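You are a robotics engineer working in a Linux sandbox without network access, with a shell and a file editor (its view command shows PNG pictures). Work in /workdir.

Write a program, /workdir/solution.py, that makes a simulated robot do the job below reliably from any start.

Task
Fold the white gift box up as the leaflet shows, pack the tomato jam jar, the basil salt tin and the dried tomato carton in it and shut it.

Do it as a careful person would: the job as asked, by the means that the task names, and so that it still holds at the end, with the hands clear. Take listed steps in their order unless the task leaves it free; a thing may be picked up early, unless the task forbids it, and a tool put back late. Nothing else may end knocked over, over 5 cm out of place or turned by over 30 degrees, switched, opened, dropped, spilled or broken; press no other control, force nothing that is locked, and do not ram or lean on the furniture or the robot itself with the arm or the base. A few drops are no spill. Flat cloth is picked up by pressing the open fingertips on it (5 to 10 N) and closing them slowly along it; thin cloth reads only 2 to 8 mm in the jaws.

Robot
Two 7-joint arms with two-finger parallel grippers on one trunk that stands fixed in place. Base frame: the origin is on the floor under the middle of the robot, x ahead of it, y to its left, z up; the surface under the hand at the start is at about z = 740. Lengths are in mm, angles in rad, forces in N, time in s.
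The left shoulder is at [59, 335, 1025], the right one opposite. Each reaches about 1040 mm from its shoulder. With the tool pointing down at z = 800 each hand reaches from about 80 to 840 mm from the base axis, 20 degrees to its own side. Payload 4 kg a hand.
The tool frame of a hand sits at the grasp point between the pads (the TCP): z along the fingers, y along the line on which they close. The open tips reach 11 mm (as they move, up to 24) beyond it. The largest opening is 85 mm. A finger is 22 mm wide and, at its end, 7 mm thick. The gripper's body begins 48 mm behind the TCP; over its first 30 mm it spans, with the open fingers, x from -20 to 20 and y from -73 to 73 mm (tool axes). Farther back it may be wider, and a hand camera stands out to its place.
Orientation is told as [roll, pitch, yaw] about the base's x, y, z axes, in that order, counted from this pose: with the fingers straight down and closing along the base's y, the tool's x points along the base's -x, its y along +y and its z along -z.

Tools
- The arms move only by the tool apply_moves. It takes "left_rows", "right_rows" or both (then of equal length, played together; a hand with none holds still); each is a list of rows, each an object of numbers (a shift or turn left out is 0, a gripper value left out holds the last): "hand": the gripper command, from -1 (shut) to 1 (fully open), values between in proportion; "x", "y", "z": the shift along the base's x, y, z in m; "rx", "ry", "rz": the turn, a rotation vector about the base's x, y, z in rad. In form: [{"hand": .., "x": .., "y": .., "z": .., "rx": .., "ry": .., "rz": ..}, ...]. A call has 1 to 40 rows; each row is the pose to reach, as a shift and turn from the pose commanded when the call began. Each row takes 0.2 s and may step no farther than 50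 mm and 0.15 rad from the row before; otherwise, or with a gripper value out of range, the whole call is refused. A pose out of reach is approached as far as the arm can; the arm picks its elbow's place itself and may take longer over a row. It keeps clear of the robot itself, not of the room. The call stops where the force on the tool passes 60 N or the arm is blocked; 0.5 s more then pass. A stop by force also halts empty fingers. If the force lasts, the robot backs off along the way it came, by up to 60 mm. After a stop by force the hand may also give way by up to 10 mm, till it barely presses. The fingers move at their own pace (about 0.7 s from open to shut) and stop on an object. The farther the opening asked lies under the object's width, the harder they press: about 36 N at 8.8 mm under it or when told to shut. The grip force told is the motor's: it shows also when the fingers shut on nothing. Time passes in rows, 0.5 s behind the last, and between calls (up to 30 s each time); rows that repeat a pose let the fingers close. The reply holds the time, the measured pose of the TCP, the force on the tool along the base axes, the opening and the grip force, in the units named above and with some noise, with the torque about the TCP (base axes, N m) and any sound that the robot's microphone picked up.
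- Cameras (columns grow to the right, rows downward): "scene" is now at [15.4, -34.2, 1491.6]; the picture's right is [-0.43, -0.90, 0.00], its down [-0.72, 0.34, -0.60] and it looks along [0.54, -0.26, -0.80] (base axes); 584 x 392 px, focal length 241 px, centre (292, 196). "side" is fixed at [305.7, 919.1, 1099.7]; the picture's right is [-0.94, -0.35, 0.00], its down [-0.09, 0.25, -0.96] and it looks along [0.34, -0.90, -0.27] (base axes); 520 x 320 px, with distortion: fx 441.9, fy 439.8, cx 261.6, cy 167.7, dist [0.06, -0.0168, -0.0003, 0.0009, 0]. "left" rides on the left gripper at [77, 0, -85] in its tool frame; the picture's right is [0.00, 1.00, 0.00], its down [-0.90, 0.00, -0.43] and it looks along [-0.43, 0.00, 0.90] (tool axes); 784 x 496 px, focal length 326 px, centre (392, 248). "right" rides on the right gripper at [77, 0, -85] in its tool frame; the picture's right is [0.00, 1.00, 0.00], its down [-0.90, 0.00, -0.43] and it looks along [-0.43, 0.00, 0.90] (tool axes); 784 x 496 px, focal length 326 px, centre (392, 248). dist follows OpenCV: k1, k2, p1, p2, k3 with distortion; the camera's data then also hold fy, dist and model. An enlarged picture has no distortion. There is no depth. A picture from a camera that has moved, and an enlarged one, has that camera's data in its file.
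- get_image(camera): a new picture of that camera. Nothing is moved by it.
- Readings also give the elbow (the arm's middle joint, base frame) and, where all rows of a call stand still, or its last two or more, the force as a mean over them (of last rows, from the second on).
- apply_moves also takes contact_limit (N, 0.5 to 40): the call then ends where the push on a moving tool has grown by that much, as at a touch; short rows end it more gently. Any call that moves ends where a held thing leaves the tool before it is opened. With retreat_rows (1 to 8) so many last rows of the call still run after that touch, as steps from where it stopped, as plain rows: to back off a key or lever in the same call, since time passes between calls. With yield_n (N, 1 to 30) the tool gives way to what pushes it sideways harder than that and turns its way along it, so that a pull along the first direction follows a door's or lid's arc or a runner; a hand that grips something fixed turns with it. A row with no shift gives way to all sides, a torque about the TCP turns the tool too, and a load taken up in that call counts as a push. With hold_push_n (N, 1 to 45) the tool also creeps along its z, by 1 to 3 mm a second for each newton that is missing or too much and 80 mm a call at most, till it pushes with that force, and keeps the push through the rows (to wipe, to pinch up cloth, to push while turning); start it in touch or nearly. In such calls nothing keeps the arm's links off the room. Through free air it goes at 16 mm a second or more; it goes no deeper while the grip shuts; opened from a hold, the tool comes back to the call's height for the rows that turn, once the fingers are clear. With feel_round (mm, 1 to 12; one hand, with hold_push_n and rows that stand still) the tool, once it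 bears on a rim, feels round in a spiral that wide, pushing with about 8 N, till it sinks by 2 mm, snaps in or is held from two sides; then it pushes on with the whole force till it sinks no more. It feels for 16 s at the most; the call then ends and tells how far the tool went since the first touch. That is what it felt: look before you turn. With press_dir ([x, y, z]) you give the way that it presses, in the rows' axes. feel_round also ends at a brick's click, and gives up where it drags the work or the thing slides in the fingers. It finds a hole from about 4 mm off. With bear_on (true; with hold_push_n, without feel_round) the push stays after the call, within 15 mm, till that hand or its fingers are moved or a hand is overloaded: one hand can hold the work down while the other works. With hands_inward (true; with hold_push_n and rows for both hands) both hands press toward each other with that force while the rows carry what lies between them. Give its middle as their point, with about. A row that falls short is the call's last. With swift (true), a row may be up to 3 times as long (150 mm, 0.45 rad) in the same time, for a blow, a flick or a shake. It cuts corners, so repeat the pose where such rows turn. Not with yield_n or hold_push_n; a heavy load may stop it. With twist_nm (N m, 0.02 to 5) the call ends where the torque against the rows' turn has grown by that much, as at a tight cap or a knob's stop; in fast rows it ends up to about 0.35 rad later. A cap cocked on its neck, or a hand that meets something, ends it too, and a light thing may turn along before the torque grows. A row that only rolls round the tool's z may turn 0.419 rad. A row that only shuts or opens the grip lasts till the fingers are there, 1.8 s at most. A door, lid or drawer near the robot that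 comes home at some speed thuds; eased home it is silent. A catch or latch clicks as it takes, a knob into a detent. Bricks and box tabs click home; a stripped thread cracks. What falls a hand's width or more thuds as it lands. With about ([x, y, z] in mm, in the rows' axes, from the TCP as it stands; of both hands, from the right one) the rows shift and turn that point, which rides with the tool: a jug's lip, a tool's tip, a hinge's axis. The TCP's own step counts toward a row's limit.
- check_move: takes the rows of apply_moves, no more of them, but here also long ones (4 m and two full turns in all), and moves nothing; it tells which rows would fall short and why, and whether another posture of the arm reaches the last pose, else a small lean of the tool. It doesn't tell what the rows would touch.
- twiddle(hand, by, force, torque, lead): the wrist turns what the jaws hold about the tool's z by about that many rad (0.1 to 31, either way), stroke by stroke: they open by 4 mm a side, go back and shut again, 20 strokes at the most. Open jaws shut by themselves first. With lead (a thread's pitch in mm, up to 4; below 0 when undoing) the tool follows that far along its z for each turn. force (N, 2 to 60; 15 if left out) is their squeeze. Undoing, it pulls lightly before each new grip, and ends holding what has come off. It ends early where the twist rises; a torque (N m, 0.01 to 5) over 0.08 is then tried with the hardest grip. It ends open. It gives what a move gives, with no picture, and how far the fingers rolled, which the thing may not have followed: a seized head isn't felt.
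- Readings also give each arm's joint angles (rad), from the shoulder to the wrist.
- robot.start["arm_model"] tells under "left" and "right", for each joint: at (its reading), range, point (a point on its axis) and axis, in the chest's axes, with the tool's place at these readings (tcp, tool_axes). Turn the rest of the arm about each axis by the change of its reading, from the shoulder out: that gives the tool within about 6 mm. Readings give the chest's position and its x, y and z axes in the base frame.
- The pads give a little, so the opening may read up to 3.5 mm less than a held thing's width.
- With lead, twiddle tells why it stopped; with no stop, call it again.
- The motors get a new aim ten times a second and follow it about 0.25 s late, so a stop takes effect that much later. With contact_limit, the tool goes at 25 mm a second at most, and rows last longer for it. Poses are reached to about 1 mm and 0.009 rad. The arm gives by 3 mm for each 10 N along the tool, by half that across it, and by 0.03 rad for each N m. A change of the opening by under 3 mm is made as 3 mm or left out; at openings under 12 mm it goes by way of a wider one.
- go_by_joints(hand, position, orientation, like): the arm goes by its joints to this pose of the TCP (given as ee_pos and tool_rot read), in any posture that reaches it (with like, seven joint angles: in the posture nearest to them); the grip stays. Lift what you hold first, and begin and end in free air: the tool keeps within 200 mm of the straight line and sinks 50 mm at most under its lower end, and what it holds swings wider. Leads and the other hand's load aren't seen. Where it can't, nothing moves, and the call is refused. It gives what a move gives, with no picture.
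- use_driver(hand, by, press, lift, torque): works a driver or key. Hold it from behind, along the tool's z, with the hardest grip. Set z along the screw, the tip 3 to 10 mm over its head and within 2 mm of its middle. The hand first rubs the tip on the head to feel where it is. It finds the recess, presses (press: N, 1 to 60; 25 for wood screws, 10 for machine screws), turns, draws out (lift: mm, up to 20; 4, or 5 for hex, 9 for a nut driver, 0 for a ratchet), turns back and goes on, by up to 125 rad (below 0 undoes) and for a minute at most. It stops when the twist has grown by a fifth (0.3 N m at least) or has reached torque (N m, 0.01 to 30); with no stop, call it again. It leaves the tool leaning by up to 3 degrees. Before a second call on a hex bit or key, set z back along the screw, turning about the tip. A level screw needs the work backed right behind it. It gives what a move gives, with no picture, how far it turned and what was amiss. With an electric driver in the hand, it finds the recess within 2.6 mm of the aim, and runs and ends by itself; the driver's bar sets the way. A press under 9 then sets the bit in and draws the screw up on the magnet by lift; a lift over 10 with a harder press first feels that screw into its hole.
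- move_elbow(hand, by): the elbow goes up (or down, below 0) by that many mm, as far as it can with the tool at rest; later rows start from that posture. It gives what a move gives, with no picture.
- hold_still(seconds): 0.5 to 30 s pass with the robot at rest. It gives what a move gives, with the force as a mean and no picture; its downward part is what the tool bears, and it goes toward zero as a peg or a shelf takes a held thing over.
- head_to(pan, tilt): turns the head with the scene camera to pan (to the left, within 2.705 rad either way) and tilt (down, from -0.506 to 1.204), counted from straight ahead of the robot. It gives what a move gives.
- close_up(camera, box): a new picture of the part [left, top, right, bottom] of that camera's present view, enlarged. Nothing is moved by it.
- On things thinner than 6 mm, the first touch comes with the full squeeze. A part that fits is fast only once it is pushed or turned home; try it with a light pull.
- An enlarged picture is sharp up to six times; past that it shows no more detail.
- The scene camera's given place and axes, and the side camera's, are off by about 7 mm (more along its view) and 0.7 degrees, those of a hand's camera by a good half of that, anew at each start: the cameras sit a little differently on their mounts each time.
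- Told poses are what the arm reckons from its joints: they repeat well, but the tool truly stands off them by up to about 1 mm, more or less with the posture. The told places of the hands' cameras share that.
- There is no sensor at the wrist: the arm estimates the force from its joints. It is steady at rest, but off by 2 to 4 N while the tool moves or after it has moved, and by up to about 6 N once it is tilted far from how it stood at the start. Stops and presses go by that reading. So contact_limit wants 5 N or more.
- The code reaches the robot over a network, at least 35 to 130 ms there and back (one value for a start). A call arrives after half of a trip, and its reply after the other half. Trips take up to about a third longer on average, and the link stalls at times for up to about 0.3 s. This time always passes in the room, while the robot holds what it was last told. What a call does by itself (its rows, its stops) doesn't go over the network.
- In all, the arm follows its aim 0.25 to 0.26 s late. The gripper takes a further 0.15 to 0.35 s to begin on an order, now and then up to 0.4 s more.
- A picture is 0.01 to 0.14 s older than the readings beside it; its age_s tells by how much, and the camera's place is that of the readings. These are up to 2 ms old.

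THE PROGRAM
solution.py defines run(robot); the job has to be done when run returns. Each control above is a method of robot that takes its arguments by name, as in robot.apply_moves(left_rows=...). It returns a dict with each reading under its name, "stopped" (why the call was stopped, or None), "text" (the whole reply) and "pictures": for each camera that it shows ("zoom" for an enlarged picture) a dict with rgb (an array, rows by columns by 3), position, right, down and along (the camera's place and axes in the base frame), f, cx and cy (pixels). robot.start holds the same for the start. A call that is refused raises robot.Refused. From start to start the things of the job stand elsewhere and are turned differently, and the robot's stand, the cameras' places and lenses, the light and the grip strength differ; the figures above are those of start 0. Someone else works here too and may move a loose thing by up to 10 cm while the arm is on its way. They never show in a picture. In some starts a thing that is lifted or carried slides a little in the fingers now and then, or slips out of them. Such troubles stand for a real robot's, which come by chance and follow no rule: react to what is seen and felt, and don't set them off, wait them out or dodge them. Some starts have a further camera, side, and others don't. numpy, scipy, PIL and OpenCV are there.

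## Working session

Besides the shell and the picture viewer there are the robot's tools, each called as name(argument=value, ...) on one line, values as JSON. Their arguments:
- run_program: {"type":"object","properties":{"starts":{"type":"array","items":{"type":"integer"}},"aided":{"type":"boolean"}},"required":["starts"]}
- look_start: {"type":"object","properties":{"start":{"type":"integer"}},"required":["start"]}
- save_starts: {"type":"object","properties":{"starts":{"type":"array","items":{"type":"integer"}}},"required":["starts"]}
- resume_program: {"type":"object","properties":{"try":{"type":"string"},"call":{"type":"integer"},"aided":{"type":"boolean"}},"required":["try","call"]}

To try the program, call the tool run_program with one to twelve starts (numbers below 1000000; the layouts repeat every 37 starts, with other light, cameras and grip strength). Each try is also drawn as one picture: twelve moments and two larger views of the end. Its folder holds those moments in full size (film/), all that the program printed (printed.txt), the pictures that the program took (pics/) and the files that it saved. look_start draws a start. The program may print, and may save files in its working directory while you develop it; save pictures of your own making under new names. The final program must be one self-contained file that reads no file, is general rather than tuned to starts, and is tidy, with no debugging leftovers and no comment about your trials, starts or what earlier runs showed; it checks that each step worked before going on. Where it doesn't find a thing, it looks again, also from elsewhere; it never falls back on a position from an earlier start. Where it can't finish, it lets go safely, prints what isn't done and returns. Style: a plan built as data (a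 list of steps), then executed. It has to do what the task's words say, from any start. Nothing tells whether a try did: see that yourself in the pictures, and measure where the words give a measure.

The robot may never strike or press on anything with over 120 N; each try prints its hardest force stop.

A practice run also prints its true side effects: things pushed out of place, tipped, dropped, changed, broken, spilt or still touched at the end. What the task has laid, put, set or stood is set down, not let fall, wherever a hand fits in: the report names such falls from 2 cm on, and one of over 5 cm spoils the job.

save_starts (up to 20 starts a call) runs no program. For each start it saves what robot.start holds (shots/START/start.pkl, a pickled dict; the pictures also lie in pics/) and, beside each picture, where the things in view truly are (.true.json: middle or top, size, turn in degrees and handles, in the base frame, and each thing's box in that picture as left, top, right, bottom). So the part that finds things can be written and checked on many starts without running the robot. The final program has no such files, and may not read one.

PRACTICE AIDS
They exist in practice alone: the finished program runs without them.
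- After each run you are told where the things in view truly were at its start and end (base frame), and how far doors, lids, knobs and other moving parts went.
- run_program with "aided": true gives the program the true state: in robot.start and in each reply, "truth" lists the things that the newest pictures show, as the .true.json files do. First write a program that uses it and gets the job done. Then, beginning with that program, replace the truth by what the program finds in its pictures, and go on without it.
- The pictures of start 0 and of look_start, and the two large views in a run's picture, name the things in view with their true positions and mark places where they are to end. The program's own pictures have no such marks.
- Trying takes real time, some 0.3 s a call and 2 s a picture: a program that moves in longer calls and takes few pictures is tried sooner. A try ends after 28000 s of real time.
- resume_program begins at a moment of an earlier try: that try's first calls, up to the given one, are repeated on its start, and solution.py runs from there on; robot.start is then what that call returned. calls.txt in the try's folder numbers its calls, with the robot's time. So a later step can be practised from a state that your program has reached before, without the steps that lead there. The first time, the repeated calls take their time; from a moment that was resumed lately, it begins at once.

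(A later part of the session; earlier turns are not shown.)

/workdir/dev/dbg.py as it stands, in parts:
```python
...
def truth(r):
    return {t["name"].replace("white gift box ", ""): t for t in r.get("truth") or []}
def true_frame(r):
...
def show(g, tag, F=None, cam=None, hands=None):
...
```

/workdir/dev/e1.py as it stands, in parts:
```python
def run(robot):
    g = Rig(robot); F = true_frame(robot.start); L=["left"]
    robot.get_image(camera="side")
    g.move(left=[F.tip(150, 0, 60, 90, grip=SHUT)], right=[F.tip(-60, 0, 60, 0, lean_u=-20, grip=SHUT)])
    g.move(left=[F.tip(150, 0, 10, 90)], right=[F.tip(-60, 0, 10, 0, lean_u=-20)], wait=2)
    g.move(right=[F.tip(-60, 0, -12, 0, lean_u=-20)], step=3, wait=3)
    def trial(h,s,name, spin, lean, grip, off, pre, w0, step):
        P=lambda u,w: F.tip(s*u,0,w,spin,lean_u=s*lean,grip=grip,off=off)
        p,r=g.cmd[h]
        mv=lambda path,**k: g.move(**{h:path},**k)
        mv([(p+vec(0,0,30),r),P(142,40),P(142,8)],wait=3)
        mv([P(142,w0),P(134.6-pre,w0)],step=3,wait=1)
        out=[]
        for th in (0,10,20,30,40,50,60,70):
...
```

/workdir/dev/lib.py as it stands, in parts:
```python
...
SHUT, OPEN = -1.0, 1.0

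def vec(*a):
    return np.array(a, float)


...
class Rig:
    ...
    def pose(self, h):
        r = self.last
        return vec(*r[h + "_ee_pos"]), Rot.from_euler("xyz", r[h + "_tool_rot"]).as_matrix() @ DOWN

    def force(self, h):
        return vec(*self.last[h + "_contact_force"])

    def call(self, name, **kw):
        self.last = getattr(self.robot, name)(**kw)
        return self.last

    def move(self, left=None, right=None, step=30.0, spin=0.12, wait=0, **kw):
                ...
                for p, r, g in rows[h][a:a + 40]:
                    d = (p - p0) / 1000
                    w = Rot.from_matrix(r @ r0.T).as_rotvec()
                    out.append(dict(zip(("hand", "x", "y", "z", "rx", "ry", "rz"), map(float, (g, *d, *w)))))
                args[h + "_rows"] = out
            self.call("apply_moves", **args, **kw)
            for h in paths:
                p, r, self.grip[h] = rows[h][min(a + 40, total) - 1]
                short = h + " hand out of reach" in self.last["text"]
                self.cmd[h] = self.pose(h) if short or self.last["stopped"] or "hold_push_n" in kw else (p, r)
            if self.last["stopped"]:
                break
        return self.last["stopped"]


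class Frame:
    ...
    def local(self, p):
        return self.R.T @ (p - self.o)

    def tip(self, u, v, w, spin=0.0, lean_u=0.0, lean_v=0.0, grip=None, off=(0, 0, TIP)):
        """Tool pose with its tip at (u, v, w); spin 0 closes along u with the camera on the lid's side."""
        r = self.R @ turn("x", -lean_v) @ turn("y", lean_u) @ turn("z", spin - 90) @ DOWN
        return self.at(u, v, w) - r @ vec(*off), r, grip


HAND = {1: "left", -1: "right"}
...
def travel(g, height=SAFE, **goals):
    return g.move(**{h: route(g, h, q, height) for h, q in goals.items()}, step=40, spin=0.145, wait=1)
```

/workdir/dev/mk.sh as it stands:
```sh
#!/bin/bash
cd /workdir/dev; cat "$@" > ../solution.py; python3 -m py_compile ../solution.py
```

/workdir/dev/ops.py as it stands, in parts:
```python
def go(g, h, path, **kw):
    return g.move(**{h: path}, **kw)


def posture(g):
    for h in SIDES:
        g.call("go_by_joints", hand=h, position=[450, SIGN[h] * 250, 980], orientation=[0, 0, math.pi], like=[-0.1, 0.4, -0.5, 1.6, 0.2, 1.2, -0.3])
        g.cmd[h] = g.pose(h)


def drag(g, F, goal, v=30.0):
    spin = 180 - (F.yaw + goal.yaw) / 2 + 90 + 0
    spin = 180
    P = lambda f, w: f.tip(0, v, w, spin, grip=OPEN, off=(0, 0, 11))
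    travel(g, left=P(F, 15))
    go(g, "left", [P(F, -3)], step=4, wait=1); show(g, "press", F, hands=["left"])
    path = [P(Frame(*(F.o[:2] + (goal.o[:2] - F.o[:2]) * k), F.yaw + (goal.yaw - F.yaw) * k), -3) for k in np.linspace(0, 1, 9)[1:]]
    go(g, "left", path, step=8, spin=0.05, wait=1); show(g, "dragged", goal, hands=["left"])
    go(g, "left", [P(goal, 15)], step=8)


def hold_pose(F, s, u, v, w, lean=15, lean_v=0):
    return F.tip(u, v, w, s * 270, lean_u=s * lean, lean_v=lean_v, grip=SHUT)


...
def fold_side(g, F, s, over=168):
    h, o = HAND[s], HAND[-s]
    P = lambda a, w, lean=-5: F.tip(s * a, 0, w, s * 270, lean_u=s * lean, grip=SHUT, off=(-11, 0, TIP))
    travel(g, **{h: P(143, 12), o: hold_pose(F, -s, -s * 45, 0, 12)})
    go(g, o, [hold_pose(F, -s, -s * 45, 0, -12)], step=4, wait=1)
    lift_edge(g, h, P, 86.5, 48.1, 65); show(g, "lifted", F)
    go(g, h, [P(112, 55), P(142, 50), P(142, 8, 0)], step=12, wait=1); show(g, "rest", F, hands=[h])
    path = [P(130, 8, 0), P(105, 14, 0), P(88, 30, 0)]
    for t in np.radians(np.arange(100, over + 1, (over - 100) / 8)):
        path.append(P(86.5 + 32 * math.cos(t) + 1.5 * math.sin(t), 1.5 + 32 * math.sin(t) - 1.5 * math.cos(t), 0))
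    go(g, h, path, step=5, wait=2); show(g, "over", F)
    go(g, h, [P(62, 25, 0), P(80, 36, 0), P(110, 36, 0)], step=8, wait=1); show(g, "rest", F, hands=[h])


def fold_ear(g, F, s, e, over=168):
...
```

```bash
cd /workdir/dev; cat ../runs/010_start4/calls.txt | head -14 | tr '\n' ';'; cat > e3.py <<'E'

def run(robot):
    g = Rig(robot); F = true_frame(robot.start); print(F.o,F.yaw)
    HP=lambda w: F.tip(100,-70,w,-180,lean_u=-10,lean_v=-15,grip=SHUT)
    travel(g,left=F.tip(160,60,40,270),right=HP(12))
    go(g,"right",[HP(-16)],step=4,wait=1); show(g,"hold",F)
    def trial(name, spin, lean, grip, off, pre):
        P=lambda u,w: F.tip(u,60,w,spin,lean_u=lean,grip=grip,off=off)
        travel(g,height=40,left=P(143,10))
        go(g,"left",[P(143,-0.5)],step=4,wait=3); go(g,"left",[P(134.6-pre,-0.5)],step=3,wait=1)
        out=[]
        for w in range(1,16,2):
            go(g,"left",[P(134.6-pre,w)],step=1)
            p,r=g.pose("left"); q=F.local(p+r@vec(*off)); f=F.R.T@g.force("left")
            out.append(f"{w}: u{q[0]:.1f} w{q[2]:.1f} f{f[0]:.0f},{f[2]:.0f} a{truth(g.last)['right side']['now']:.1f}")
            if q[0]<134.6-pre+1.5: break
        print(name," | ".join(out))
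    trial("x9",270,-5,SHUT,(-11,0,24),9)
    trial("x16",270,-5,SHUT,(-11,0,24),16)
    trial("yback9",180,-5,SHUT,(0,7,24),10)
    trial("pad9",180,4,OPEN,(0,-42.5,11),10)
    show(g,"end",F)
E
./mk.sh lib.py dbg.py ops.py e3.py
```

```text
1 9.9 s go_by_joints;2 18.7 s go_by_joints;3 18.8 s get_image;4 22.0 s apply_moves;5 23.8 s apply_moves;6 29.2 s apply_moves;7 30.4 s apply_moves;8 34.3 s apply_moves;9 34.4 s get_image;10 39.2 s apply_moves;11 41.2 s apply_moves;12 42.7 s apply_moves;13 44.7 s apply_moves;14 48.1 s apply_moves;
```

resume_program(try="runs/010_start4", call=9, aided=true)

```text
start 4: the program ran to its end; ended at 99 s after 46 calls; force stops 0; side effects: gift flap is still touched; picture: runs/011_start4/film.png
truly, at the start (base frame, mm): white gift box middle [597.0, 168.0, 741.0], turned 64.0 degrees; tomato jam jar middle [598.0, -97.0, 759.0], turned 9.0 degrees; white gift box inside top [596.0, 168.0, 743.0], turned 64.0 degrees; basil salt tin middle [475.0, -203.0, 753.0], turned -123.0 degrees; dried tomato carton middle [805.0, -182.0, 753.0], turned 0.0 degrees; white gift box back wall middle [502.0, 214.0, 741.0], turned to -0.0 degrees (shut 90.0, open 0.0); white gift box lid middle [412.0, 257.0, 741.0], turned to 0.0 degrees (shut 90.0, open 0.0); white gift box right back ear middle [551.0, 313.0, 741.0], turned to 0.0 degrees (shut 90.0, open 0.0); white gift box right lid wing middle [452.0, 349.0, 741.0], turned to 0.0 degrees (shut 90.0, open 0.0); white gift box left lid wing middle [365.0, 168.0, 741.0], turned to 0.0 degrees (shut 90.0, open 0.0); white gift box left back ear middle [455.0, 114.0, 741.0], turned to 0.0 degrees (shut 90.0, open 0.0); white gift box lid flap middle [325.0,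 299.0, 741.0], turned to 0.0 degrees (shut 90.0, open 0.0); white gift box right side middle [645.0, 267.0, 741.0], turned to 0.0 degrees (shut 90.0, open 0.0); white gift box left side middle [549.0, 68.0, 741.0], turned to 0.0 degrees (shut 90.0, open 0.0); white gift box front wall middle [693.0, 122.0, 741.0], turned to -0.0 degrees (shut 90.0, open 0.0); white gift box right front ear middle [742.0, 221.0, 741.0], turned to -0.0 degrees (shut 90.0, open 0.0)
truly, at the end (base frame, mm): white gift box middle [481.0, 169.0, 742.0], turned 79.0 degrees; tomato jam jar middle [598.0, -97.0, 759.0], turned 9.0 degrees; white gift box inside top [479.0, 169.0, 743.0], turned 79.0 degrees; basil salt tin middle [475.0, -203.0, 753.0], turned -123.0 degrees; dried tomato carton middle [805.0, -182.0, 753.0], turned 0.0 degrees; white gift box right back ear middle [400.0, 298.0, 742.0], turned to 0.0 degrees (shut 90.0, open 0.0); white gift box right side middle [503.0, 277.0, 742.0], turned to 0.0 degrees (shut 90.0, open 0.0); white gift box front wall middle [585.0, 148.0, 742.0], turned to 0.0 degrees (shut 90.0, open 0.0); white gift box wall top middle [612.0, 142.0, 742.0], turned to -0.0 degrees (shut 90.0, open 0.0); white gift box right front ear middle [608.0, 256.0, 742.0], turned to 0.0 degrees (shut 90.0, open 0.0); white gift box back wall middle [377.0, 190.0, 742.0], turned to -0.0 degrees (shut 90.0, open 0.0); white gift box inner wall middle [638.0, 137.0, 742.0], turned to -0.0 degrees (shut 90.0, open 0.0); white gift box right lid wing middle [296.0, 309.0, 742.0], turned to 0.0 degrees (shut 90.0, open 0.0); white gift box left front ear middle [564.0, 39.0, 742.0], turned to 0.0 degrees (shut 90.0, open 0.0); white gift box lid middle [279.0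, 210.0, 741.0], turned to 0.0 degrees (shut 90.0, open 0.0); white gift box left side middle [459.0, 61.0, 742.0], turned to 0.0 degrees (shut 90.0, open 0.0)
truly, parts that move: white gift box back wall turns from 90 (shut) to 0 (open) degrees: -0 at the start, -0 to -0 on the way, -0 at the end; white gift box lid turns from 90 (shut) to 0 (open) degrees: 0 at the start, 0 to 0 on the way, 0 at the end; white gift box right back ear turns from 90 (shut) to 0 (open) degrees: 0 at the start, 0 to 0 on the way, 0 at the end; white gift box right lid wing turns from 90 (shut) to 0 (open) degrees: 0 at the start, 0 to 0 on the way, 0 at the end; white gift box left lid wing turns from 90 (shut) to 0 (open) degrees: 0 at the start, 0 to 0 on the way, 0 at the end; white gift box left back ear turns from 90 (shut) to 0 (open) degrees: 0 at the start, 0 to 0 on the way, 0 at the end; white gift box lid flap turns from 90 (shut) to 0 (open) degrees: 0 at the start, 0 to 0 on the way, 0 at the end; white gift box right side turns from 90 (shut) to 0 (open) degrees: 0 at the start, 0 to 0 on the way, 0 at the end
[481. 169. 740.] 78.41735315618438
[hold] t=41.9 Ltip=[162.6,56.0,111.2] e=71.4 f=[-1,-1,1] Rtip=[47.2,-67.3,94.5] e=0.0 f=[0,1,1] box=[481.0,169.0,742.0],78.0,0  right hand out of reach, approached as far as the arm can: row 9 (row 9: joint 4 at its end (1 is at the shoulder); short by 5.0 mm and 0.0 rad)
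x9 1: u128.4 w71.8 f-1,1 a0.0 | 3: u128.4 w73.9 f-0,-1 a0.0 | 5: u128.3 w76.0 f-1,-0 a0.0 | 7: u128.2 w78.6 f-0,-1 a0.0 | 9: u128.3 w79.3 f-1,-0 a0.0 | 11: u128.1 w81.7 f-1,-1 a0.0 | 13: u128.4 w84.2 f-1,-0 a0.0 | 15: u128.3 w86.4 f-1,0 a0.0
x16 1: u121.4 w71.3 f-0,-0 a0.0 | 3: u121.5 w73.7 f0,-1 a0.0 | 5: u121.5 w76.0 f-0,-1 a0.0 | 7: u121.5 w78.2 f-0,-1 a0.0 | 9: u121.4 w80.1 f-1,-1 a0.0 | 11: u121.6 w81.4 f-1,-0 a0.0 | 13: u121.6 w83.6 f-2,-0 a0.0 | 15: u121.6 w85.9 f-0,-0 a0.0
yback9 1: u127.7 w71.8 f-1,1 a0.0 | 3: u127.3 w73.9 f-1,0 a0.0 | 5: u127.4 w76.1 f-0,-1 a0.0 | 7: u127.4 w78.3 f-1,-1 a0.0 | 9: u127.6 w80.4 f-2,-2 a0.0 | 11: u127.6 w81.6 f-1,-1 a0.0 | 13: u127.4 w83.9 f0,-1 a0.0 | 15: u127.2 w86.1 f1,0 a0.0
pad9 1: u127.5 w71.8 f-1,-0 a0.0 | 3: u127.8 w73.8 f-0,-1 a0.0 | 5: u127.5 w75.9 f0,-1 a0.0 | 7: u127.6 w78.1 f0,-0 a0.0 | 9: u127.7 w80.3 f-1,-0 a0.0 | 11: u127.7 w83.0 f-1,0 a0.0 | 13: u127.6 w83.9 f-1,0 a0.0 | 15: u127.6 w86.2 f-1,0 a0.0
[end] t=99.3 Ltip=[84.3,56.4,76.1] e=71.2 f=[-1,-1,0] Rtip=[47.5,-67.2,95.1] e=0.5 f=[0,0,0] box=[481.0,169.0,742.0],79.0,0
```

```bash
cd /workdir/dev; python3 - <<'E'
s=open('lib.py').read()
s=s.replace('''short = h + " hand out of reach" in self.last["text"]''','''short = "out of reach" in self.last["text"]''')
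s=s.replace('''            if self.last["stopped"]:
                break''','''            if short:
                raise Stuck([l for l in self.last["text"].splitlines() if "out of reach" in l][0])
            if self.last["stopped"]:
                break''')
s=s.replace('''def vec(*a):''','''class Stuck(Exception):
    """A step did not do what it should."""


def vec(*a):''')
open('lib.py','w').write(s)
s=open('e3.py').read()
s=s.replace("F.tip(100,-70,w,-180,lean_u=-10,lean_v=-15,grip=SHUT)","F.tip(105,55,w,-270,lean_u=-20,lean_v=12,grip=SHUT)").replace("F.tip(160,60,40,270)","F.tip(160,-60,40,270)").replace("F.tip(u,60,w","F.tip(u,-60,w")
open('e3.py','w').write(s)
E
./mk.sh lib.py dbg.py ops.py e3.py
```

```text
(no output)
```

resume_program(try="runs/010_start4", call=9, aided=true)

```text
start 4: the program ran to its end; ended at 73 s after 19 calls; force stops 0; side effects: gift flap is still touched; gift right side is still touched; picture: runs/012_start4/film.png
truly, at the start (base frame, mm): white gift box middle [597.0, 168.0, 741.0], turned 64.0 degrees; tomato jam jar middle [598.0, -97.0, 759.0], turned 9.0 degrees; white gift box inside top [596.0, 168.0, 743.0], turned 64.0 degrees; basil salt tin middle [475.0, -203.0, 753.0], turned -123.0 degrees; dried tomato carton middle [805.0, -182.0, 753.0], turned 0.0 degrees; white gift box back wall middle [502.0, 214.0, 741.0], turned to -0.0 degrees (shut 90.0, open 0.0); white gift box lid middle [412.0, 257.0, 741.0], turned to 0.0 degrees (shut 90.0, open 0.0); white gift box right back ear middle [551.0, 313.0, 741.0], turned to 0.0 degrees (shut 90.0, open 0.0); white gift box right lid wing middle [452.0, 349.0, 741.0], turned to 0.0 degrees (shut 90.0, open 0.0); white gift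 box left lid wing middle [365.0, 168.0, 741.0], turned to 0.0 degrees (shut 90.0, open 0.0); white gift box left back ear middle [455.0, 114.0, 741.0], turned to 0.0 degrees (shut 90.0, open 0.0); white gift box lid flap middle [325.0, 299.0, 741.0], turned to 0.0 degrees (shut 90.0, open 0.0); white gift box right side middle [645.0, 267.0, 741.0], turned to 0.0 degrees (shut 90.0, open 0.0); white gift box left side middle [549.0, 68.0, 741.0], turned to 0.0 degrees (shut 90.0, open 0.0); white gift box front wall middle [693.0, 122.0, 741.0], turned to -0.0 degrees (shut 90.0, open 0.0); white gift box right front ear middle [742.0, 221.0, 741.0], turned to -0.0 degrees (shut 90.0, open 0.0)
truly, at the end (base frame, mm): white gift box middle [469.0, 169.0, 741.0], turned 70.0 degrees; tomato jam jar middle [598.0, -97.0, 759.0], turned 9.0 degrees; white gift box inside top [467.0, 170.0, 743.0], turned 70.0 degrees; basil salt tin middle [475.0, -203.0, 753.0], turned -123.0 degrees; dried tomato carton middle [805.0, -182.0, 753.0], turned 0.0 degrees; white gift box right front ear middle [608.0, 236.0, 742.0], turned to 0.0 degrees (shut 90.0, open 0.0); white gift box right back ear middle [408.0, 310.0, 742.0], turned to 0.2 degrees (shut 90.0, open 0.0); white gift box right side middle [507.0, 273.0, 741.0], turned to -0.0 degrees (shut 90.0, open 0.0); white gift box front wall middle [568.0, 133.0, 742.0], turned to 0.0 degrees (shut 90.0, open 0.0); white gift box back wall middle [370.0, 206.0, 741.0], turned to 0.0 degrees (shut 90.0, open 0.0); white gift box wall top middle [594.0, 123.0, 742.0], turned to 0.0 degrees (shut 90.0, open 0.0); white gift box inner wall middle [619.0, 114.0, 742.0], turned to 0.0 degrees (shut 90.0, open 0.0); white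 gift box right lid wing middle [307.0, 336.0, 742.0], turned to 0.0 degrees (shut 90.0, open 0.0); white gift box lid middle [275.0, 241.0, 742.0], turned to 0.0 degrees (shut 90.0, open 0.0); white gift box left front ear middle [531.0, 28.0, 742.0], turned to 0.0 degrees (shut 90.0, open 0.0); white gift box left back ear middle [332.0, 102.0, 742.0], turned to 0.0 degrees (shut 90.0, open 0.0)
truly, parts that move: white gift box back wall turns from 90 (shut) to 0 (open) degrees: -0 at the start, -0 to -0 on the way, 0 at the end; white gift box lid turns from 90 (shut) to 0 (open) degrees: 0 at the start, 0 to 0 on the way, 0 at the end; white gift box right back ear turns from 90 (shut) to 0 (open) degrees: 0 at the start, 0 to 0.2 on the way, 0.2 at the end; white gift box right lid wing turns from 90 (shut) to 0 (open) degrees: 0 at the start, 0 to 0 on the way, 0 at the end; white gift box left lid wing turns from 90 (shut) to 0 (open) degrees: 0 at the start, 0 to 0 on the way, 0 at the end; white gift box left back ear turns from 90 (shut) to 0 (open) degrees: 0 at the start, 0 to 0 on the way, 0 at the end; white gift box lid flap turns from 90 (shut) to 0 (open) degrees: 0 at the start, 0 to 0 on the way, 0 at the end; white gift box right side turns from 90 (shut) to 0 (open) degrees: 0 at the start, 0 to 0 on the way, -0 at the end
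[481. 169. 740.] 78.41735315618438
[hold] t=41.4 Ltip=[160.1,-59.6,40.8] e=0.9 f=[0,0,-1] Rtip=[107.2,54.4,6.0] e=22.0 f=[-10,4,28] box=[483.0,172.0,741.0],78.0,0 
x9 1: u129.5 w2.5 f5,2 a-0.0 | 3: u126.0 w3.1 f-1,0 a-0.0
x16 1: u117.8 w2.8 f1,2 a-0.0
yback9 1: u124.2 w2.0 f1,-1 a-0.0
pad9 1: u124.1 w2.0 f1,-0 a-0.0
[end] t=72.3 Ltip=[80.8,-59.8,-8.1] e=1.1 f=[1,-1,0] Rtip=[110.6,52.9,6.2] e=22.6 f=[-4,1,25] box=[469.0,169.0,741.0],70.0,0
```

```bash
cd /workdir/dev; cat > e3.py <<'E'

def run(robot):
    g = Rig(robot); F = true_frame(robot.start)
    HP=lambda w: hold_pose(F,-1,-70,0,w)
    travel(g,left=F.tip(160,0,40,270),right=HP(12))
    go(g,"right",[HP(-16)],step=4,wait=1); show(g,"hold",F)
    def trial(name, spin, lean, grip, off, pre):
        F = true_frame(g.last)
        P=lambda u,w: F.tip(u,0,w,spin,lean_u=lean,grip=grip,off=off)
        travel(g,height=40,left=P(143,10))
        go(g,"left",[P(143,-0.5)],step=4,wait=3); go(g,"left",[P(134.6-pre,-0.5)],step=3,wait=1)
        out=[]
        for th in (0,6,12,16,20,24):
            t=math.radians(th)
            if th: go(g,"left",[P(86.5+(48.1-pre)*math.cos(t),1+(48.1-pre)*math.sin(t))],step=2)
            p,r=g.pose("left"); q=F.local(p+r@vec(*off)); f=F.R.T@g.force("left"); a=math.radians(truth(g.last)['right side']['now'])
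            d=F.R.T@(p-g.cmd["left"][0])*1.6
            out.append(f"a{math.degrees(a):.1f} slip{q[2]-48*math.sin(a):.1f} r{(q[0]-86.5)/math.cos(a):.1f} Fr{d[0]*math.cos(a)+d[2]*math.sin(a):.1f} Ft{d[0]*math.sin(a)-d[2]*math.cos(a):.1f} f{f[0]:.0f},{f[2]:.0f}")
            if q[0]<86.5+(48.1-pre)*math.cos(t)+1.5: break
        print(name," | ".join(out))
    trial("x9",270,-5,SHUT,(-11,0,24),9)
    trial("pad9",180,4,OPEN,(0,-42.5,11),10)
    trial("yback9",180,-5,SHUT,(0,7,24),10)
    trial("x16",270,-5,SHUT,(-11,0,24),16)
    show(g,"end",F)
E
./mk.sh lib.py dbg.py ops.py e3.py
```

```text
(no output)
```

resume_program(try="runs/010_start4", call=9, aided=true)

```text
start 4: the program ran to its end; ended at 77 s after 21 calls; force stops 1, the hardest at 60 N; side effects: gift is still touched; gift flap is still touched; picture: runs/013_start4/film.png
truly, at the start (base frame, mm): white gift box middle [597.0, 168.0, 741.0], turned 64.0 degrees; tomato jam jar middle [598.0, -97.0, 759.0], turned 9.0 degrees; white gift box inside top [596.0, 168.0, 743.0], turned 64.0 degrees; basil salt tin middle [475.0, -203.0, 753.0], turned -123.0 degrees; dried tomato carton middle [805.0, -182.0, 753.0], turned 0.0 degrees; white gift box back wall middle [502.0, 214.0, 741.0], turned to -0.0 degrees (shut 90.0, open 0.0); white gift box lid middle [412.0, 257.0, 741.0], turned to 0.0 degrees (shut 90.0, open 0.0); white gift box right back ear middle [551.0, 313.0, 741.0], turned to 0.0 degrees (shut 90.0, open 0.0); white gift box right lid wing middle [452.0, 349.0, 741.0], turned to 0.0 degrees (shut 90.0, open 0.0); white gift box left lid wing middle [365.0, 168.0, 741.0], turned to 0.0 degrees (shut 90.0, open 0.0); white gift box left back ear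 middle [455.0, 114.0, 741.0], turned to 0.0 degrees (shut 90.0, open 0.0); white gift box lid flap middle [325.0, 299.0, 741.0], turned to 0.0 degrees (shut 90.0, open 0.0); white gift box right side middle [645.0, 267.0, 741.0], turned to 0.0 degrees (shut 90.0, open 0.0); white gift box left side middle [549.0, 68.0, 741.0], turned to 0.0 degrees (shut 90.0, open 0.0); white gift box front wall middle [693.0, 122.0, 741.0], turned to -0.0 degrees (shut 90.0, open 0.0); white gift box right front ear middle [742.0, 221.0, 741.0], turned to -0.0 degrees (shut 90.0, open 0.0)
truly, at the end (base frame, mm): white gift box middle [473.0, 138.0, 741.0], turned 76.0 degrees; tomato jam jar middle [598.0, -97.0, 759.0], turned 9.0 degrees; white gift box inside top [471.0, 138.0, 743.0], turned 76.0 degrees; basil salt tin middle [475.0, -203.0, 753.0], turned -123.0 degrees; dried tomato carton middle [805.0, -182.0, 753.0], turned 0.0 degrees; white gift box right side middle [499.0, 245.0, 742.0], turned to 1.3 degrees (shut 90.0, open 0.0); white gift box left side middle [447.0, 30.0, 742.0], turned to 1.0 degrees (shut 90.0, open 0.0); white gift box right back ear middle [396.0, 270.0, 743.0], turned to 1.0 degrees (shut 90.0, open 0.0); white gift box front wall middle [576.0, 113.0, 742.0], turned to 0.1 degrees (shut 90.0, open 0.0); white gift box right front ear middle [603.0, 220.0, 743.0], turned to 1.0 degrees (shut 90.0, open 0.0); white gift box back wall middle [370.0, 162.0, 741.0], turned to -0.0 degrees (shut 90.0, open 0.0); white gift box left front ear middle [551.0, 5.0, 742.0], turned to 0.0 degrees (shut 90.0, open 0.0); white gift box left back ear middle [345.0, 55.0, 742.0], turned to 0.2 degrees (shut 90.0, open 0.0); white gift box wall top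 middle [602.0, 107.0, 742.0], turned to -0.1 degrees (shut 90.0, open 0.0); white gift box inner wall middle [628.0, 100.0, 742.0], turned to -0.0 degrees (shut 90.0, open 0.0); white gift box right lid wing middle [293.0, 284.0, 742.0], turned to 0.0 degrees (shut 90.0, open 0.0)
truly, parts that move: white gift box back wall turns from 90 (shut) to 0 (open) degrees: -0 at the start, -0 to 0.7 on the way, -0 at the end; white gift box lid turns from 90 (shut) to 0 (open) degrees: 0 at the start, 0 to 0 on the way, 0 at the end; white gift box right back ear turns from 90 (shut) to 0 (open) degrees: 0 at the start, 0 to 1.1 on the way, 1 at the end; white gift box right lid wing turns from 90 (shut) to 0 (open) degrees: 0 at the start, 0 to 0 on the way, 0 at the end; white gift box left lid wing turns from 90 (shut) to 0 (open) degrees: 0 at the start, 0 to 1.3 on the way, 1.3 at the end; white gift box left back ear turns from 90 (shut) to 0 (open) degrees: 0 at the start, 0 to 0.2 on the way, 0.2 at the end; white gift box lid flap turns from 90 (shut) to 0 (open) degrees: 0 at the start, 0 to 0 on the way, 0 at the end; white gift box right side turns from 90 (shut) to 0 (open) degrees: 0 at the start, 0 to 9.8 on the way, 1.3 at the end
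[hold] t=41.4 Ltip=[160.3,0.8,41.2] e=1.4 f=[0,-1,-1] Rtip=[-70.2,0.1,5.0] e=21.0 f=[-11,7,36] box=[481.0,169.0,741.0],78.0,0 
x9 a-0.0 slip0.7 r49.5 Fr16.0 Ft-2.1 f15,1 | a5.7 slip0.8 r49.3 Fr15.6 Ft0.5 f14,-1 | a8.3 slip3.0 r48.9 Fr15.6 Ft0.8 f15,-0 | a8.9 slip5.7 r48.9 Fr16.7 Ft0.3 f15,-0 | a9.6 slip7.2 r48.5 Fr17.1 Ft1.3 f16,-1 | a9.8 slip9.2 r48.1 Fr17.8 Ft2.1 f16,-1
pad9 a-0.0 slip0.3 r39.8 Fr2.6 Ft-0.9 f4,3 | a0.1 slip4.6 r37.5 Fr-0.6 Ft0.7 f-1,-1
yback9 a-0.0 slip-0.4 r38.4 Fr0.6 Ft-0.1 f2,1
x16 a0.3 slip-0.4 r34.1 Fr3.1 Ft-0.7 f3,4 | a1.3 slip2.9 r31.6 Fr-0.6 Ft0.5 f-2,0
[end] t=76.6 Ltip=[112.7,-3.3,5.0] e=0.5 f=[-2,0,0] Rtip=[-70.1,-0.7,5.7] e=21.7 f=[-1,1,2] box=[473.0,138.0,741.0],76.0,0 LS=1 RS=1 RFE=1 RBE=1 stops so far: 1, the hardest at 60 N
```

```bash
cd /workdir
cd dev; python3 - <<'E'
s=open('ops.py').read()
a=s.index('def drag'); b=s.index('def hold_pose')
s=s[:a]+'''def drag(g, F, goal):
    half = (goal.yaw - F.yaw) / 2
    def P(k, s, w):
        c = F.o + (goal.o - F.o) * k
        return Frame(c[0], c[1], 90 + half * (2 * k - 1)).tip(s * 105, 0, w, s * 225, lean_u=s * 10, grip=SHUT)
    both = lambda ks, w: {HAND[s]: [P(k, s, w) for k in ks] for s in (1, -1)}
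    travel(g, **{HAND[s]: P(0, s, 14) for s in (1, -1)})
    g.move(**both([0], -1), step=4, wait=1); show(g, "press", F)
    g.move(**both(np.linspace(0, 1, 9)[1:], -1), step=10, spin=0.06, wait=1); show(g, "dragged", goal)
    g.move(**both([1], 14), step=8)


'''+s[b:]
s=s.replace("w, lean=15, lean_v=0","w, lean=25, lean_v=0").replace("-s * 45, 0, 12","0, 0, 12").replace("-s * 45, 0, -12","0, 0, -12")
open('ops.py','w').write(s)
E
cat > e2.py <<'E'

def run(robot):
    g = Rig(robot); F = true_frame(robot.start)
    posture(g)
    g.call("get_image", camera="scene")
    drag(g, F, Frame(470, 170, 90)); F = true_frame(g.last); print(F.o,F.yaw)
    for s in (1,-1):
        fold_side(g, F, s); F = true_frame(g.last)
    for s in (1,-1):
        fold_ear(g, F, s, -1); F = true_frame(g.last)
    travel(g, left=F.tip(200,0,120,270), right=F.tip(-200,0,120,-270))
    show(g,"end",F,"scene")
E
./mk.sh lib.py dbg.py ops.py e2.py
```

```text
(no output)
```

run_program(starts=[4], aided=true)

```text
start 4: the program ran to its end; ended at 111 s after 33 calls; force stops 0; side effects: none; picture: runs/014_start4/film.png
truly, at the start (base frame, mm): white gift box middle [597.0, 168.0, 741.0], turned 64.0 degrees; tomato jam jar middle [598.0, -97.0, 759.0], turned 9.0 degrees; white gift box inside top [596.0, 168.0, 743.0], turned 64.0 degrees; basil salt tin middle [475.0, -203.0, 753.0], turned -123.0 degrees; dried tomato carton middle [805.0, -182.0, 753.0], turned 0.0 degrees; white gift box back wall middle [502.0, 214.0, 741.0], turned to -0.0 degrees (shut 90.0, open 0.0); white gift box lid middle [412.0, 257.0, 741.0], turned to 0.0 degrees (shut 90.0, open 0.0); white gift box right back ear middle [551.0, 313.0, 741.0], turned to 0.0 degrees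 (shut 90.0, open 0.0); white gift box right lid wing middle [452.0, 349.0, 741.0], turned to 0.0 degrees (shut 90.0, open 0.0); white gift box left lid wing middle [365.0, 168.0, 741.0], turned to 0.0 degrees (shut 90.0, open 0.0); white gift box left back ear middle [455.0, 114.0, 741.0], turned to 0.0 degrees (shut 90.0, open 0.0); white gift box lid flap middle [325.0, 299.0, 741.0], turned to 0.0 degrees (shut 90.0, open 0.0); white gift box right side middle [645.0, 267.0, 741.0], turned to 0.0 degrees (shut 90.0, open 0.0); white gift box left side middle [549.0, 68.0, 741.0], turned to 0.0 degrees (shut 90.0, open 0.0); white gift box front wall middle [693.0, 122.0, 741.0], turned to -0.0 degrees (shut 90.0, open 0.0); white gift box right front ear middle [742.0, 221.0, 741.0], turned to -0.0 degrees (shut 90.0, open 0.0)
truly, at the end (base frame, mm): white gift box middle [493.0, 176.0, 742.0], turned 82.0 degrees; tomato jam jar middle [598.0, -97.0, 759.0], turned 9.0 degrees; white gift box inside top [491.0, 177.0, 743.0], turned 82.0 degrees; basil salt tin middle [475.0, -203.0, 753.0], turned -123.0 degrees; dried tomato carton middle [805.0, -182.0, 753.0], turned 0.0 degrees; white gift box right side middle [509.0, 286.0, 743.0], turned to 3.8 degrees (shut 90.0, open 0.0); white gift box left side middle [477.0, 67.0, 742.0], turned to 0.0 degrees (shut 90.0, open 0.0); white gift box right back ear middle [405.0, 301.0, 743.0], turned to 0.0 degrees (shut 90.0, open 0.0); white gift box right front ear middle [615.0, 270.0, 743.0], turned to 0.0 degrees (shut 90.0, open 0.0); white gift box left back ear middle [373.0, 82.0, 742.0], turned to 0.0 degrees (shut 90.0, open 0.0); white gift box left front ear middle [583.0, 51.0, 742.0], turned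 to 0.1 degrees (shut 90.0, open 0.0); white gift box back wall middle [388.0, 192.0, 742.0], turned to -0.0 degrees (shut 90.0, open 0.0); white gift box front wall middle [598.0, 161.0, 742.0], turned to 0.0 degrees (shut 90.0, open 0.0); white gift box right lid wing middle [300.0, 306.0, 742.0], turned to 0.0 degrees (shut 90.0, open 0.0); white gift box left lid wing middle [271.0, 107.0, 742.0], turned to 0.0 degrees (shut 90.0, open 0.0); white gift box wall top middle [625.0, 157.0, 742.0], turned to -0.0 degrees (shut 90.0, open 0.0)
truly, parts that move: white gift box back wall turns from 90 (shut) to 0 (open) degrees: -0 at the start, -0 to -0 on the way, -0 at the end; white gift box lid turns from 90 (shut) to 0 (open) degrees: 0 at the start, 0 to 0 on the way, -0 at the end; white gift box right back ear turns from 90 (shut) to 0 (open) degrees: 0 at the start, 0 to 0 on the way, 0 at the end; white gift box right lid wing turns from 90 (shut) to 0 (open) degrees: 0 at the start, 0 to 0 on the way, 0 at the end; white gift box left lid wing turns from 90 (shut) to 0 (open) degrees: 0 at the start, 0 to 0 on the way, 0 at the end; white gift box left back ear turns from 90 (shut) to 0 (open) degrees: 0 at the start, 0 to 0 on the way, 0 at the end; white gift box lid flap turns from 90 (shut) to 0 (open) degrees: 0 at the start, 0 to 0 on the way, 0 at the end; white gift box right side turns from 90 (shut) to 0 (open) degrees: 0 at the start, 0 to 3.8 on the way, 3.8 at the end
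[press] t=24.4 Ltip=[101.9,23.8,4.0] e=5.0 f=[-2,3,9] Rtip=[-102.9,-23.6,3.9] e=4.9 f=[-2,2,9] box=[598.0,168.0,741.0],64.0,0 
[dragged] t=30.0 Ltip=[103.1,19.1,3.9] e=6.3 f=[1,-6,8] Rtip=[-102.2,-26.4,4.1] e=5.8 f=[-1,-3,7] box=[493.0,175.0,741.0],82.0,0 
[490. 174. 740.] 81.93453086196531
[lifted] t=44.3 Ltip=[113.8,0.4,37.9] e=0.6 f=[0,0,-1] Rtip=[0.9,-0.9,7.0] e=19.1 f=[-8,6,26] box=[492.0,176.0,741.0],82.0,0 RS=4
[rest] t=46.8 Ltip=[152.0,1.1,8.4] e=1.6 f=[0,0,0] box=[492.0,176.0,741.0],82.0,0 RS=4
[over] t=52.6 Ltip=[66.0,0.8,9.8] e=1.1 f=[0,0,0] Rtip=[1.5,-1.6,7.0] e=19.1 f=[-7,6,26] box=[492.0,176.0,741.0],82.0,0 RS=4
[rest] t=55.4 Ltip=[119.8,0.8,36.2] e=1.6 f=[-2,0,0] box=[492.0,176.0,741.0],82.0,0 RS=4
[lifted] t=67.3 Ltip=[-0.7,-0.2,6.8] e=18.9 f=[1,8,39] Rtip=[-115.0,0.8,37.9] e=1.4 f=[-1,1,0] box=[492.0,176.0,741.0],82.0,0 RS=4
[rest] t=70.6 Rtip=[-153.2,0.5,8.8] e=1.0 f=[1,2,1] box=[492.0,176.0,741.0],82.0,0 RS=4
[over] t=76.4 Ltip=[-0.7,-0.4,6.8] e=18.9 f=[1,8,39] Rtip=[-67.0,0.2,9.8] e=0.4 f=[0,0,1] box=[492.0,175.0,741.0],82.0,0 RS=4
[rest] t=79.4 Rtip=[-121.5,0.4,36.6] e=0.9 f=[1,1,1] box=[492.0,175.0,741.0],82.0,0 RS=4
[ear over] t=90.7 Ltip=[63.8,-40.9,12.4] e=1.5 f=[-1,0,0] Rtip=[-44.2,19.8,7.0] e=16.1 f=[-7,4,25] box=[493.0,177.0,741.0],82.0,0 RS=4
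[ear rest] t=93.3 Ltip=[52.6,-102.6,12.3] e=0.6 f=[0,0,1] box=[493.0,177.0,741.0],82.0,0 RS=4
[ear over] t=104.6 Ltip=[45.0,20.1,6.8] e=15.8 f=[1,7,36] Rtip=[-64.8,-41.5,12.2] e=0.6 f=[0,1,0] box=[493.0,176.0,741.0],82.0,0 RS=4
[ear rest] t=107.2 Rtip=[-53.5,-103.1,12.1] e=0.4 f=[1,1,0] box=[493.0,176.0,741.0],82.0,0 RS=4
[end] t=110.6 Ltip=[199.8,0.3,120.4] e=0.6 f=[0,-1,0] Rtip=[-200.2,-0.2,119.7] e=0.3 f=[1,0,1] box=[493.0,176.0,742.0],82.0,0 RS=4
```

```bash
cd /workdir/dev; cat ../runs/014_start4/calls.txt | head -10 | tr '\n' ';'; cat > e3.py <<'E'

def run(robot):
    g = Rig(robot); F = true_frame(robot.start)
    HP=lambda w: hold_pose(F,-1,0,0,w,lean=30)
    travel(g,left=F.tip(160,0,40,270),right=HP(12))
    go(g,"right",[HP(-14)],step=4,wait=1); show(g,"hold",F)
    def trial(name, spin, lean, grip, off, pre):
        F = true_frame(g.last)
        P=lambda u,w: F.tip(u,0,w,spin,lean_u=lean,grip=grip,off=off)
        p,r=g.cmd["left"]; go(g,"left",[(p+F.R@vec(40,0,10),r)])
        travel(g,height=40,left=P(170,20)); go(g,"left",[P(143,10)])
        go(g,"left",[P(143,-0.5)],step=4,wait=3); go(g,"left",[P(134.6-pre,-0.5)],step=3,wait=1)
        out=[]
        for th in (0,6,12,16,20,24,28):
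            t=math.radians(th)
            if th: go(g,"left",[P(86.5+(48.1-pre)*math.cos(t),1+(48.1-pre)*math.sin(t))],step=2)
            p,r=g.pose("left"); q=F.local(p+r@vec(*off)); f=F.R.T@g.force("left"); T=truth(g.last); a=math.radians(T['right side']['now'])
            out.append(f"a{math.degrees(a):.1f} slip{q[2]-48*math.sin(a):.1f} r{(q[0]-86.5)/math.cos(a):.1f} Fr{f[0]*math.cos(a)+f[2]*math.sin(a):.1f} Ft{f[0]*math.sin(a)-f[2]*math.cos(a):.1f} z{T['right side']['pivot'][2]-740:.0f}")
            if q[0]<86.5+(48.1-pre)*math.cos(t)+1.5: break
        print(name," | ".join(out))
    trial("x9",270,-5,SHUT,(-11,0,24),9)
    trial("yback9",180,-5,SHUT,(0,7,24),10)
    trial("x16",270,-5,SHUT,(-11,0,24),16)
    show(g,"end",F)
E
./mk.sh lib.py dbg.py ops.py e3.py
```

```text
1 9.9 s go_by_joints;2 18.7 s go_by_joints;3 18.8 s get_image;4 22.8 s apply_moves;5 24.4 s apply_moves;6 30.0 s apply_moves;7 31.0 s apply_moves;8 35.3 s apply_moves;9 37.3 s apply_moves;10 38.9 s apply_moves;
```

resume_program(try="runs/014_start4", call=7, aided=true)

```text
start 4: the program ran to its end; ended at 85 s after 34 calls; force stops 0; side effects: gift is still touched; gift right side is still touched; picture: runs/015_start4/film.png
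truly, at the start (base frame, mm): white gift box middle [597.0, 168.0, 741.0], turned 64.0 degrees; tomato jam jar middle [598.0, -97.0, 759.0], turned 9.0 degrees; white gift box inside top [596.0, 168.0, 743.0], turned 64.0 degrees; basil salt tin middle [475.0, -203.0, 753.0], turned -123.0 degrees; dried tomato carton middle [805.0, -182.0, 753.0], turned 0.0 degrees; white gift box back wall middle [502.0, 214.0, 741.0], turned to -0.0 degrees (shut 90.0, open 0.0); white gift box lid middle [412.0, 257.0, 741.0], turned to 0.0 degrees (shut 90.0, open 0.0); white gift box right back ear middle [551.0, 313.0, 741.0], turned to 0.0 degrees (shut 90.0, open 0.0); white gift box right lid wing middle [452.0, 349.0, 741.0], turned to 0.0 degrees (shut 90.0, open 0.0); white gift box left lid wing middle [365.0, 168.0, 741.0], turned to 0.0 degrees (shut 90.0, open 0.0); white gift box left back ear middle [455.0, 114.0, 741.0], turned to 0.0 degrees (shut 90.0, open 0.0); white gift box lid flap middle [325.0, 299.0, 741.0], turned to 0.0 degrees (shut 90.0, open 0.0); white gift box right side middle [645.0, 267.0, 741.0], turned to 0.0 degrees (shut 90.0, open 0.0); white gift box left side middle [549.0, 68.0, 741.0], turned to 0.0 degrees (shut 90.0, open 0.0); white gift box front wall middle [693.0, 122.0, 741.0], turned to -0.0 degrees (shut 90.0, open 0.0); white gift box right front ear middle [742.0, 221.0, 741.0], turned to -0.0 degrees (shut 90.0, open 0.0)
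truly, at the end (base frame, mm): white gift box middle [493.0, 176.0, 741.0], turned 82.0 degrees; tomato jam jar middle [598.0, -97.0, 759.0], turned 9.0 degrees; white gift box inside top [491.0, 176.0, 743.0], turned 82.0 degrees; basil salt tin middle [475.0, -203.0, 753.0], turned -123.0 degrees; dried tomato carton middle [805.0, -182.0, 753.0], turned 0.0 degrees; white gift box right side middle [508.0, 281.0, 755.0], turned to 33.8 degrees (shut 90.0, open 0.0); white gift box left side middle [478.0, 66.0, 742.0], turned to 0.0 degrees (shut 90.0, open 0.0); white gift box back wall middle [388.0, 191.0, 741.0], turned to 0.0 degrees (shut 90.0, open 0.0); white gift box front wall middle [598.0, 161.0, 742.0], turned to 0.0 degrees (shut 90.0, open 0.0); white gift box right back ear middle [404.0, 296.0, 755.0], turned to 0.0 degrees (shut 90.0, open 0.0); white gift box right front ear middle [614.0, 266.0, 755.0], turned to 0.0 degrees (shut 90.0, open 0.0); white gift box wall top middle [625.0, 157.0, 742.0], turned to -0.0 degrees (shut 90.0, open 0.0); white gift box left back ear middle [373.0, 81.0, 742.0], turned to 0.0 degrees (shut 90.0, open 0.0); white gift box left front ear middle [584.0, 51.0, 742.0], turned to 0.1 degrees (shut 90.0, open 0.0); white gift box inner wall middle [652.0, 153.0, 742.0], turned to -0.0 degrees (shut 90.0, open 0.0); white gift box lid middle [289.0, 205.0, 742.0], turned to -0.0 degrees (shut 90.0, open 0.0)
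truly, parts that move: white gift box back wall turns from 90 (shut) to 0 (open) degrees: -0 at the start, -0 to -0 on the way, 0 at the end; white gift box lid turns from 90 (shut) to 0 (open) degrees: 0 at the start, 0 to 0 on the way, -0 at the end; white gift box right back ear turns from 90 (shut) to 0 (open) degrees: 0 at the start, 0 to 0 on the way, 0 at the end; white gift box right lid wing turns from 90 (shut) to 0 (open) degrees: 0 at the start, 0 to 0 on the way, 0 at the end; white gift box left lid wing turns from 90 (shut) to 0 (open) degrees: 0 at the start, 0 to 0 on the way, 0 at the end; white gift box left back ear turns from 90 (shut) to 0 (open) degrees: 0 at the start, 0 to 0 on the way, 0 at the end; white gift box lid flap turns from 90 (shut) to 0 (open) degrees: 0 at the start, 0 to 0 on the way, 0 at the end; white gift box right side turns from 90 (shut) to 0 (open) degrees: 0 at the start, 0 to 33.8 on the way, 33.8 at the end
[hold] t=37.5 Ltip=[159.5,0.5,40.7] e=1.1 f=[-2,0,-1] Rtip=[1.5,-0.7,7.8] e=21.8 f=[-10,6,32] box=[491.0,175.0,741.0],82.0,0 
x9 a0.0 slip-0.0 r49.2 Fr12.8 Ft-0.4 z1 | a6.2 slip-0.1 r49.1 Fr14.0 Ft3.5 z1 | a11.3 slip-0.2 r49.0 Fr12.3 Ft2.9 z1 | a13.9 slip-0.3 r49.2 Fr12.4 Ft4.4 z1 | a17.0 slip-0.2 r48.9 Fr12.8 Ft5.3 z1 | a3.3 slip14.5 r36.0 Fr-3.0 Ft-0.4 z1
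yback9 a3.6 slip-3.0 r52.8 Fr19.4 Ft0.2 z1 | a10.2 slip-3.2 r52.4 Fr19.6 Ft1.9 z1 | a15.3 slip-3.1 r52.3 Fr19.6 Ft2.9 z1 | a18.8 slip-3.1 r52.3 Fr17.6 Ft3.9 z1 | a21.8 slip-3.1 r52.1 Fr16.6 Ft4.7 z1 | a25.4 slip-3.3 r52.2 Fr17.0 Ft3.9 z1 | a30.3 slip-3.3 r52.2 Fr16.1 Ft4.3 z1
x16 a11.1 slip-7.8 r48.9 Fr22.8 Ft0.4 z1 | a16.9 slip-7.6 r48.9 Fr19.1 Ft3.0 z1 | a21.5 slip-7.7 r48.9 Fr18.6 Ft3.2 z1 | a25.1 slip-7.7 r49.0 Fr18.3 Ft4.6 z1 | a27.8 slip-7.7 r49.3 Fr16.9 Ft4.4 z1 | a30.8 slip-7.7 r49.1 Fr16.6 Ft4.6 z1 | a33.8 slip-7.7 r49.1 Fr16.1 Ft5.4 z1
[end] t=84.7 Ltip=[140.6,-2.9,20.1] e=12.3 f=[16,1,4] Rtip=[2.3,-2.4,8.1] e=22.2 f=[-8,5,31] box=[493.0,176.0,741.0],82.0,0 RS=34
```

```bash
cd /workdir/dev; cat > e3.py <<'E'

def run(robot):
    g = Rig(robot); F = true_frame(robot.start)
    HP=lambda w: hold_pose(F,-1,-110,0,w,lean=15)
    travel(g,left=F.tip(100,0,40,270),right=HP(12))
    go(g,"right",[HP(-18)],step=4,wait=1); show(g,"hold",F)
    def trial(name, spin, lu, lv, grip, off, u0=70):
        P=lambda u,w: F.tip(u,0,w,spin,lean_u=lu,lean_v=lv,grip=grip,off=off)
        travel(g,height=40,left=P(u0,14)); go(g,"left",[P(u0,8)],wait=3); f0=F.R.T@g.force("left")
        go(g,"left",[P(u0,-7)],step=4,wait=1)
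        out=[]
        for u in (-25,0):
            go(g,"left",[P(u0+u,-7)],step=3)
            f=F.R.T@g.force("left")-f0; p,r=g.pose("left"); q=F.local(p+r@vec(*off))
            out.append(f"f={np.round(f,1)} mu={np.hypot(f[0],f[1])/f[2]:.2f} u={q[0]-u0:.1f} box={truth(g.last)['white gift box']['centre']}")
        print(name," | ".join(out))
    trial("shut vert",270,0,0,SHUT,(0,0,24))
    trial("shut x-edge",270,10,0,SHUT,(11,0,24))
    trial("shut y-edge",270,0,10,SHUT,(0,0,24))
    trial("open vert",270,0,0,OPEN,(0,0,11))
    trial("open padedge",270,0,-10,OPEN,(0,42,11))
    trial("open padedge2",270,0,10,OPEN,(0,-42,11))
    trial("table",270,0,0,SHUT,(0,0,24),190)
    p,r=g.cmd["right"]; go(g,"right",[(p+vec(0,0,60),r)]); print("free")
    trial("shut vert",270,0,0,SHUT,(0,0,24))
    trial("shut x-edge",270,10,0,SHUT,(11,0,24))
    trial("open vert",270,0,0,OPEN,(0,0,11))
    travel(g,left=F.tip(60,0,60,270,grip=0.0)); g.call("close_up",camera="left",box=[250,250,530,430])
E
./mk.sh lib.py dbg.py ops.py e3.py
```

```text
(no output)
```

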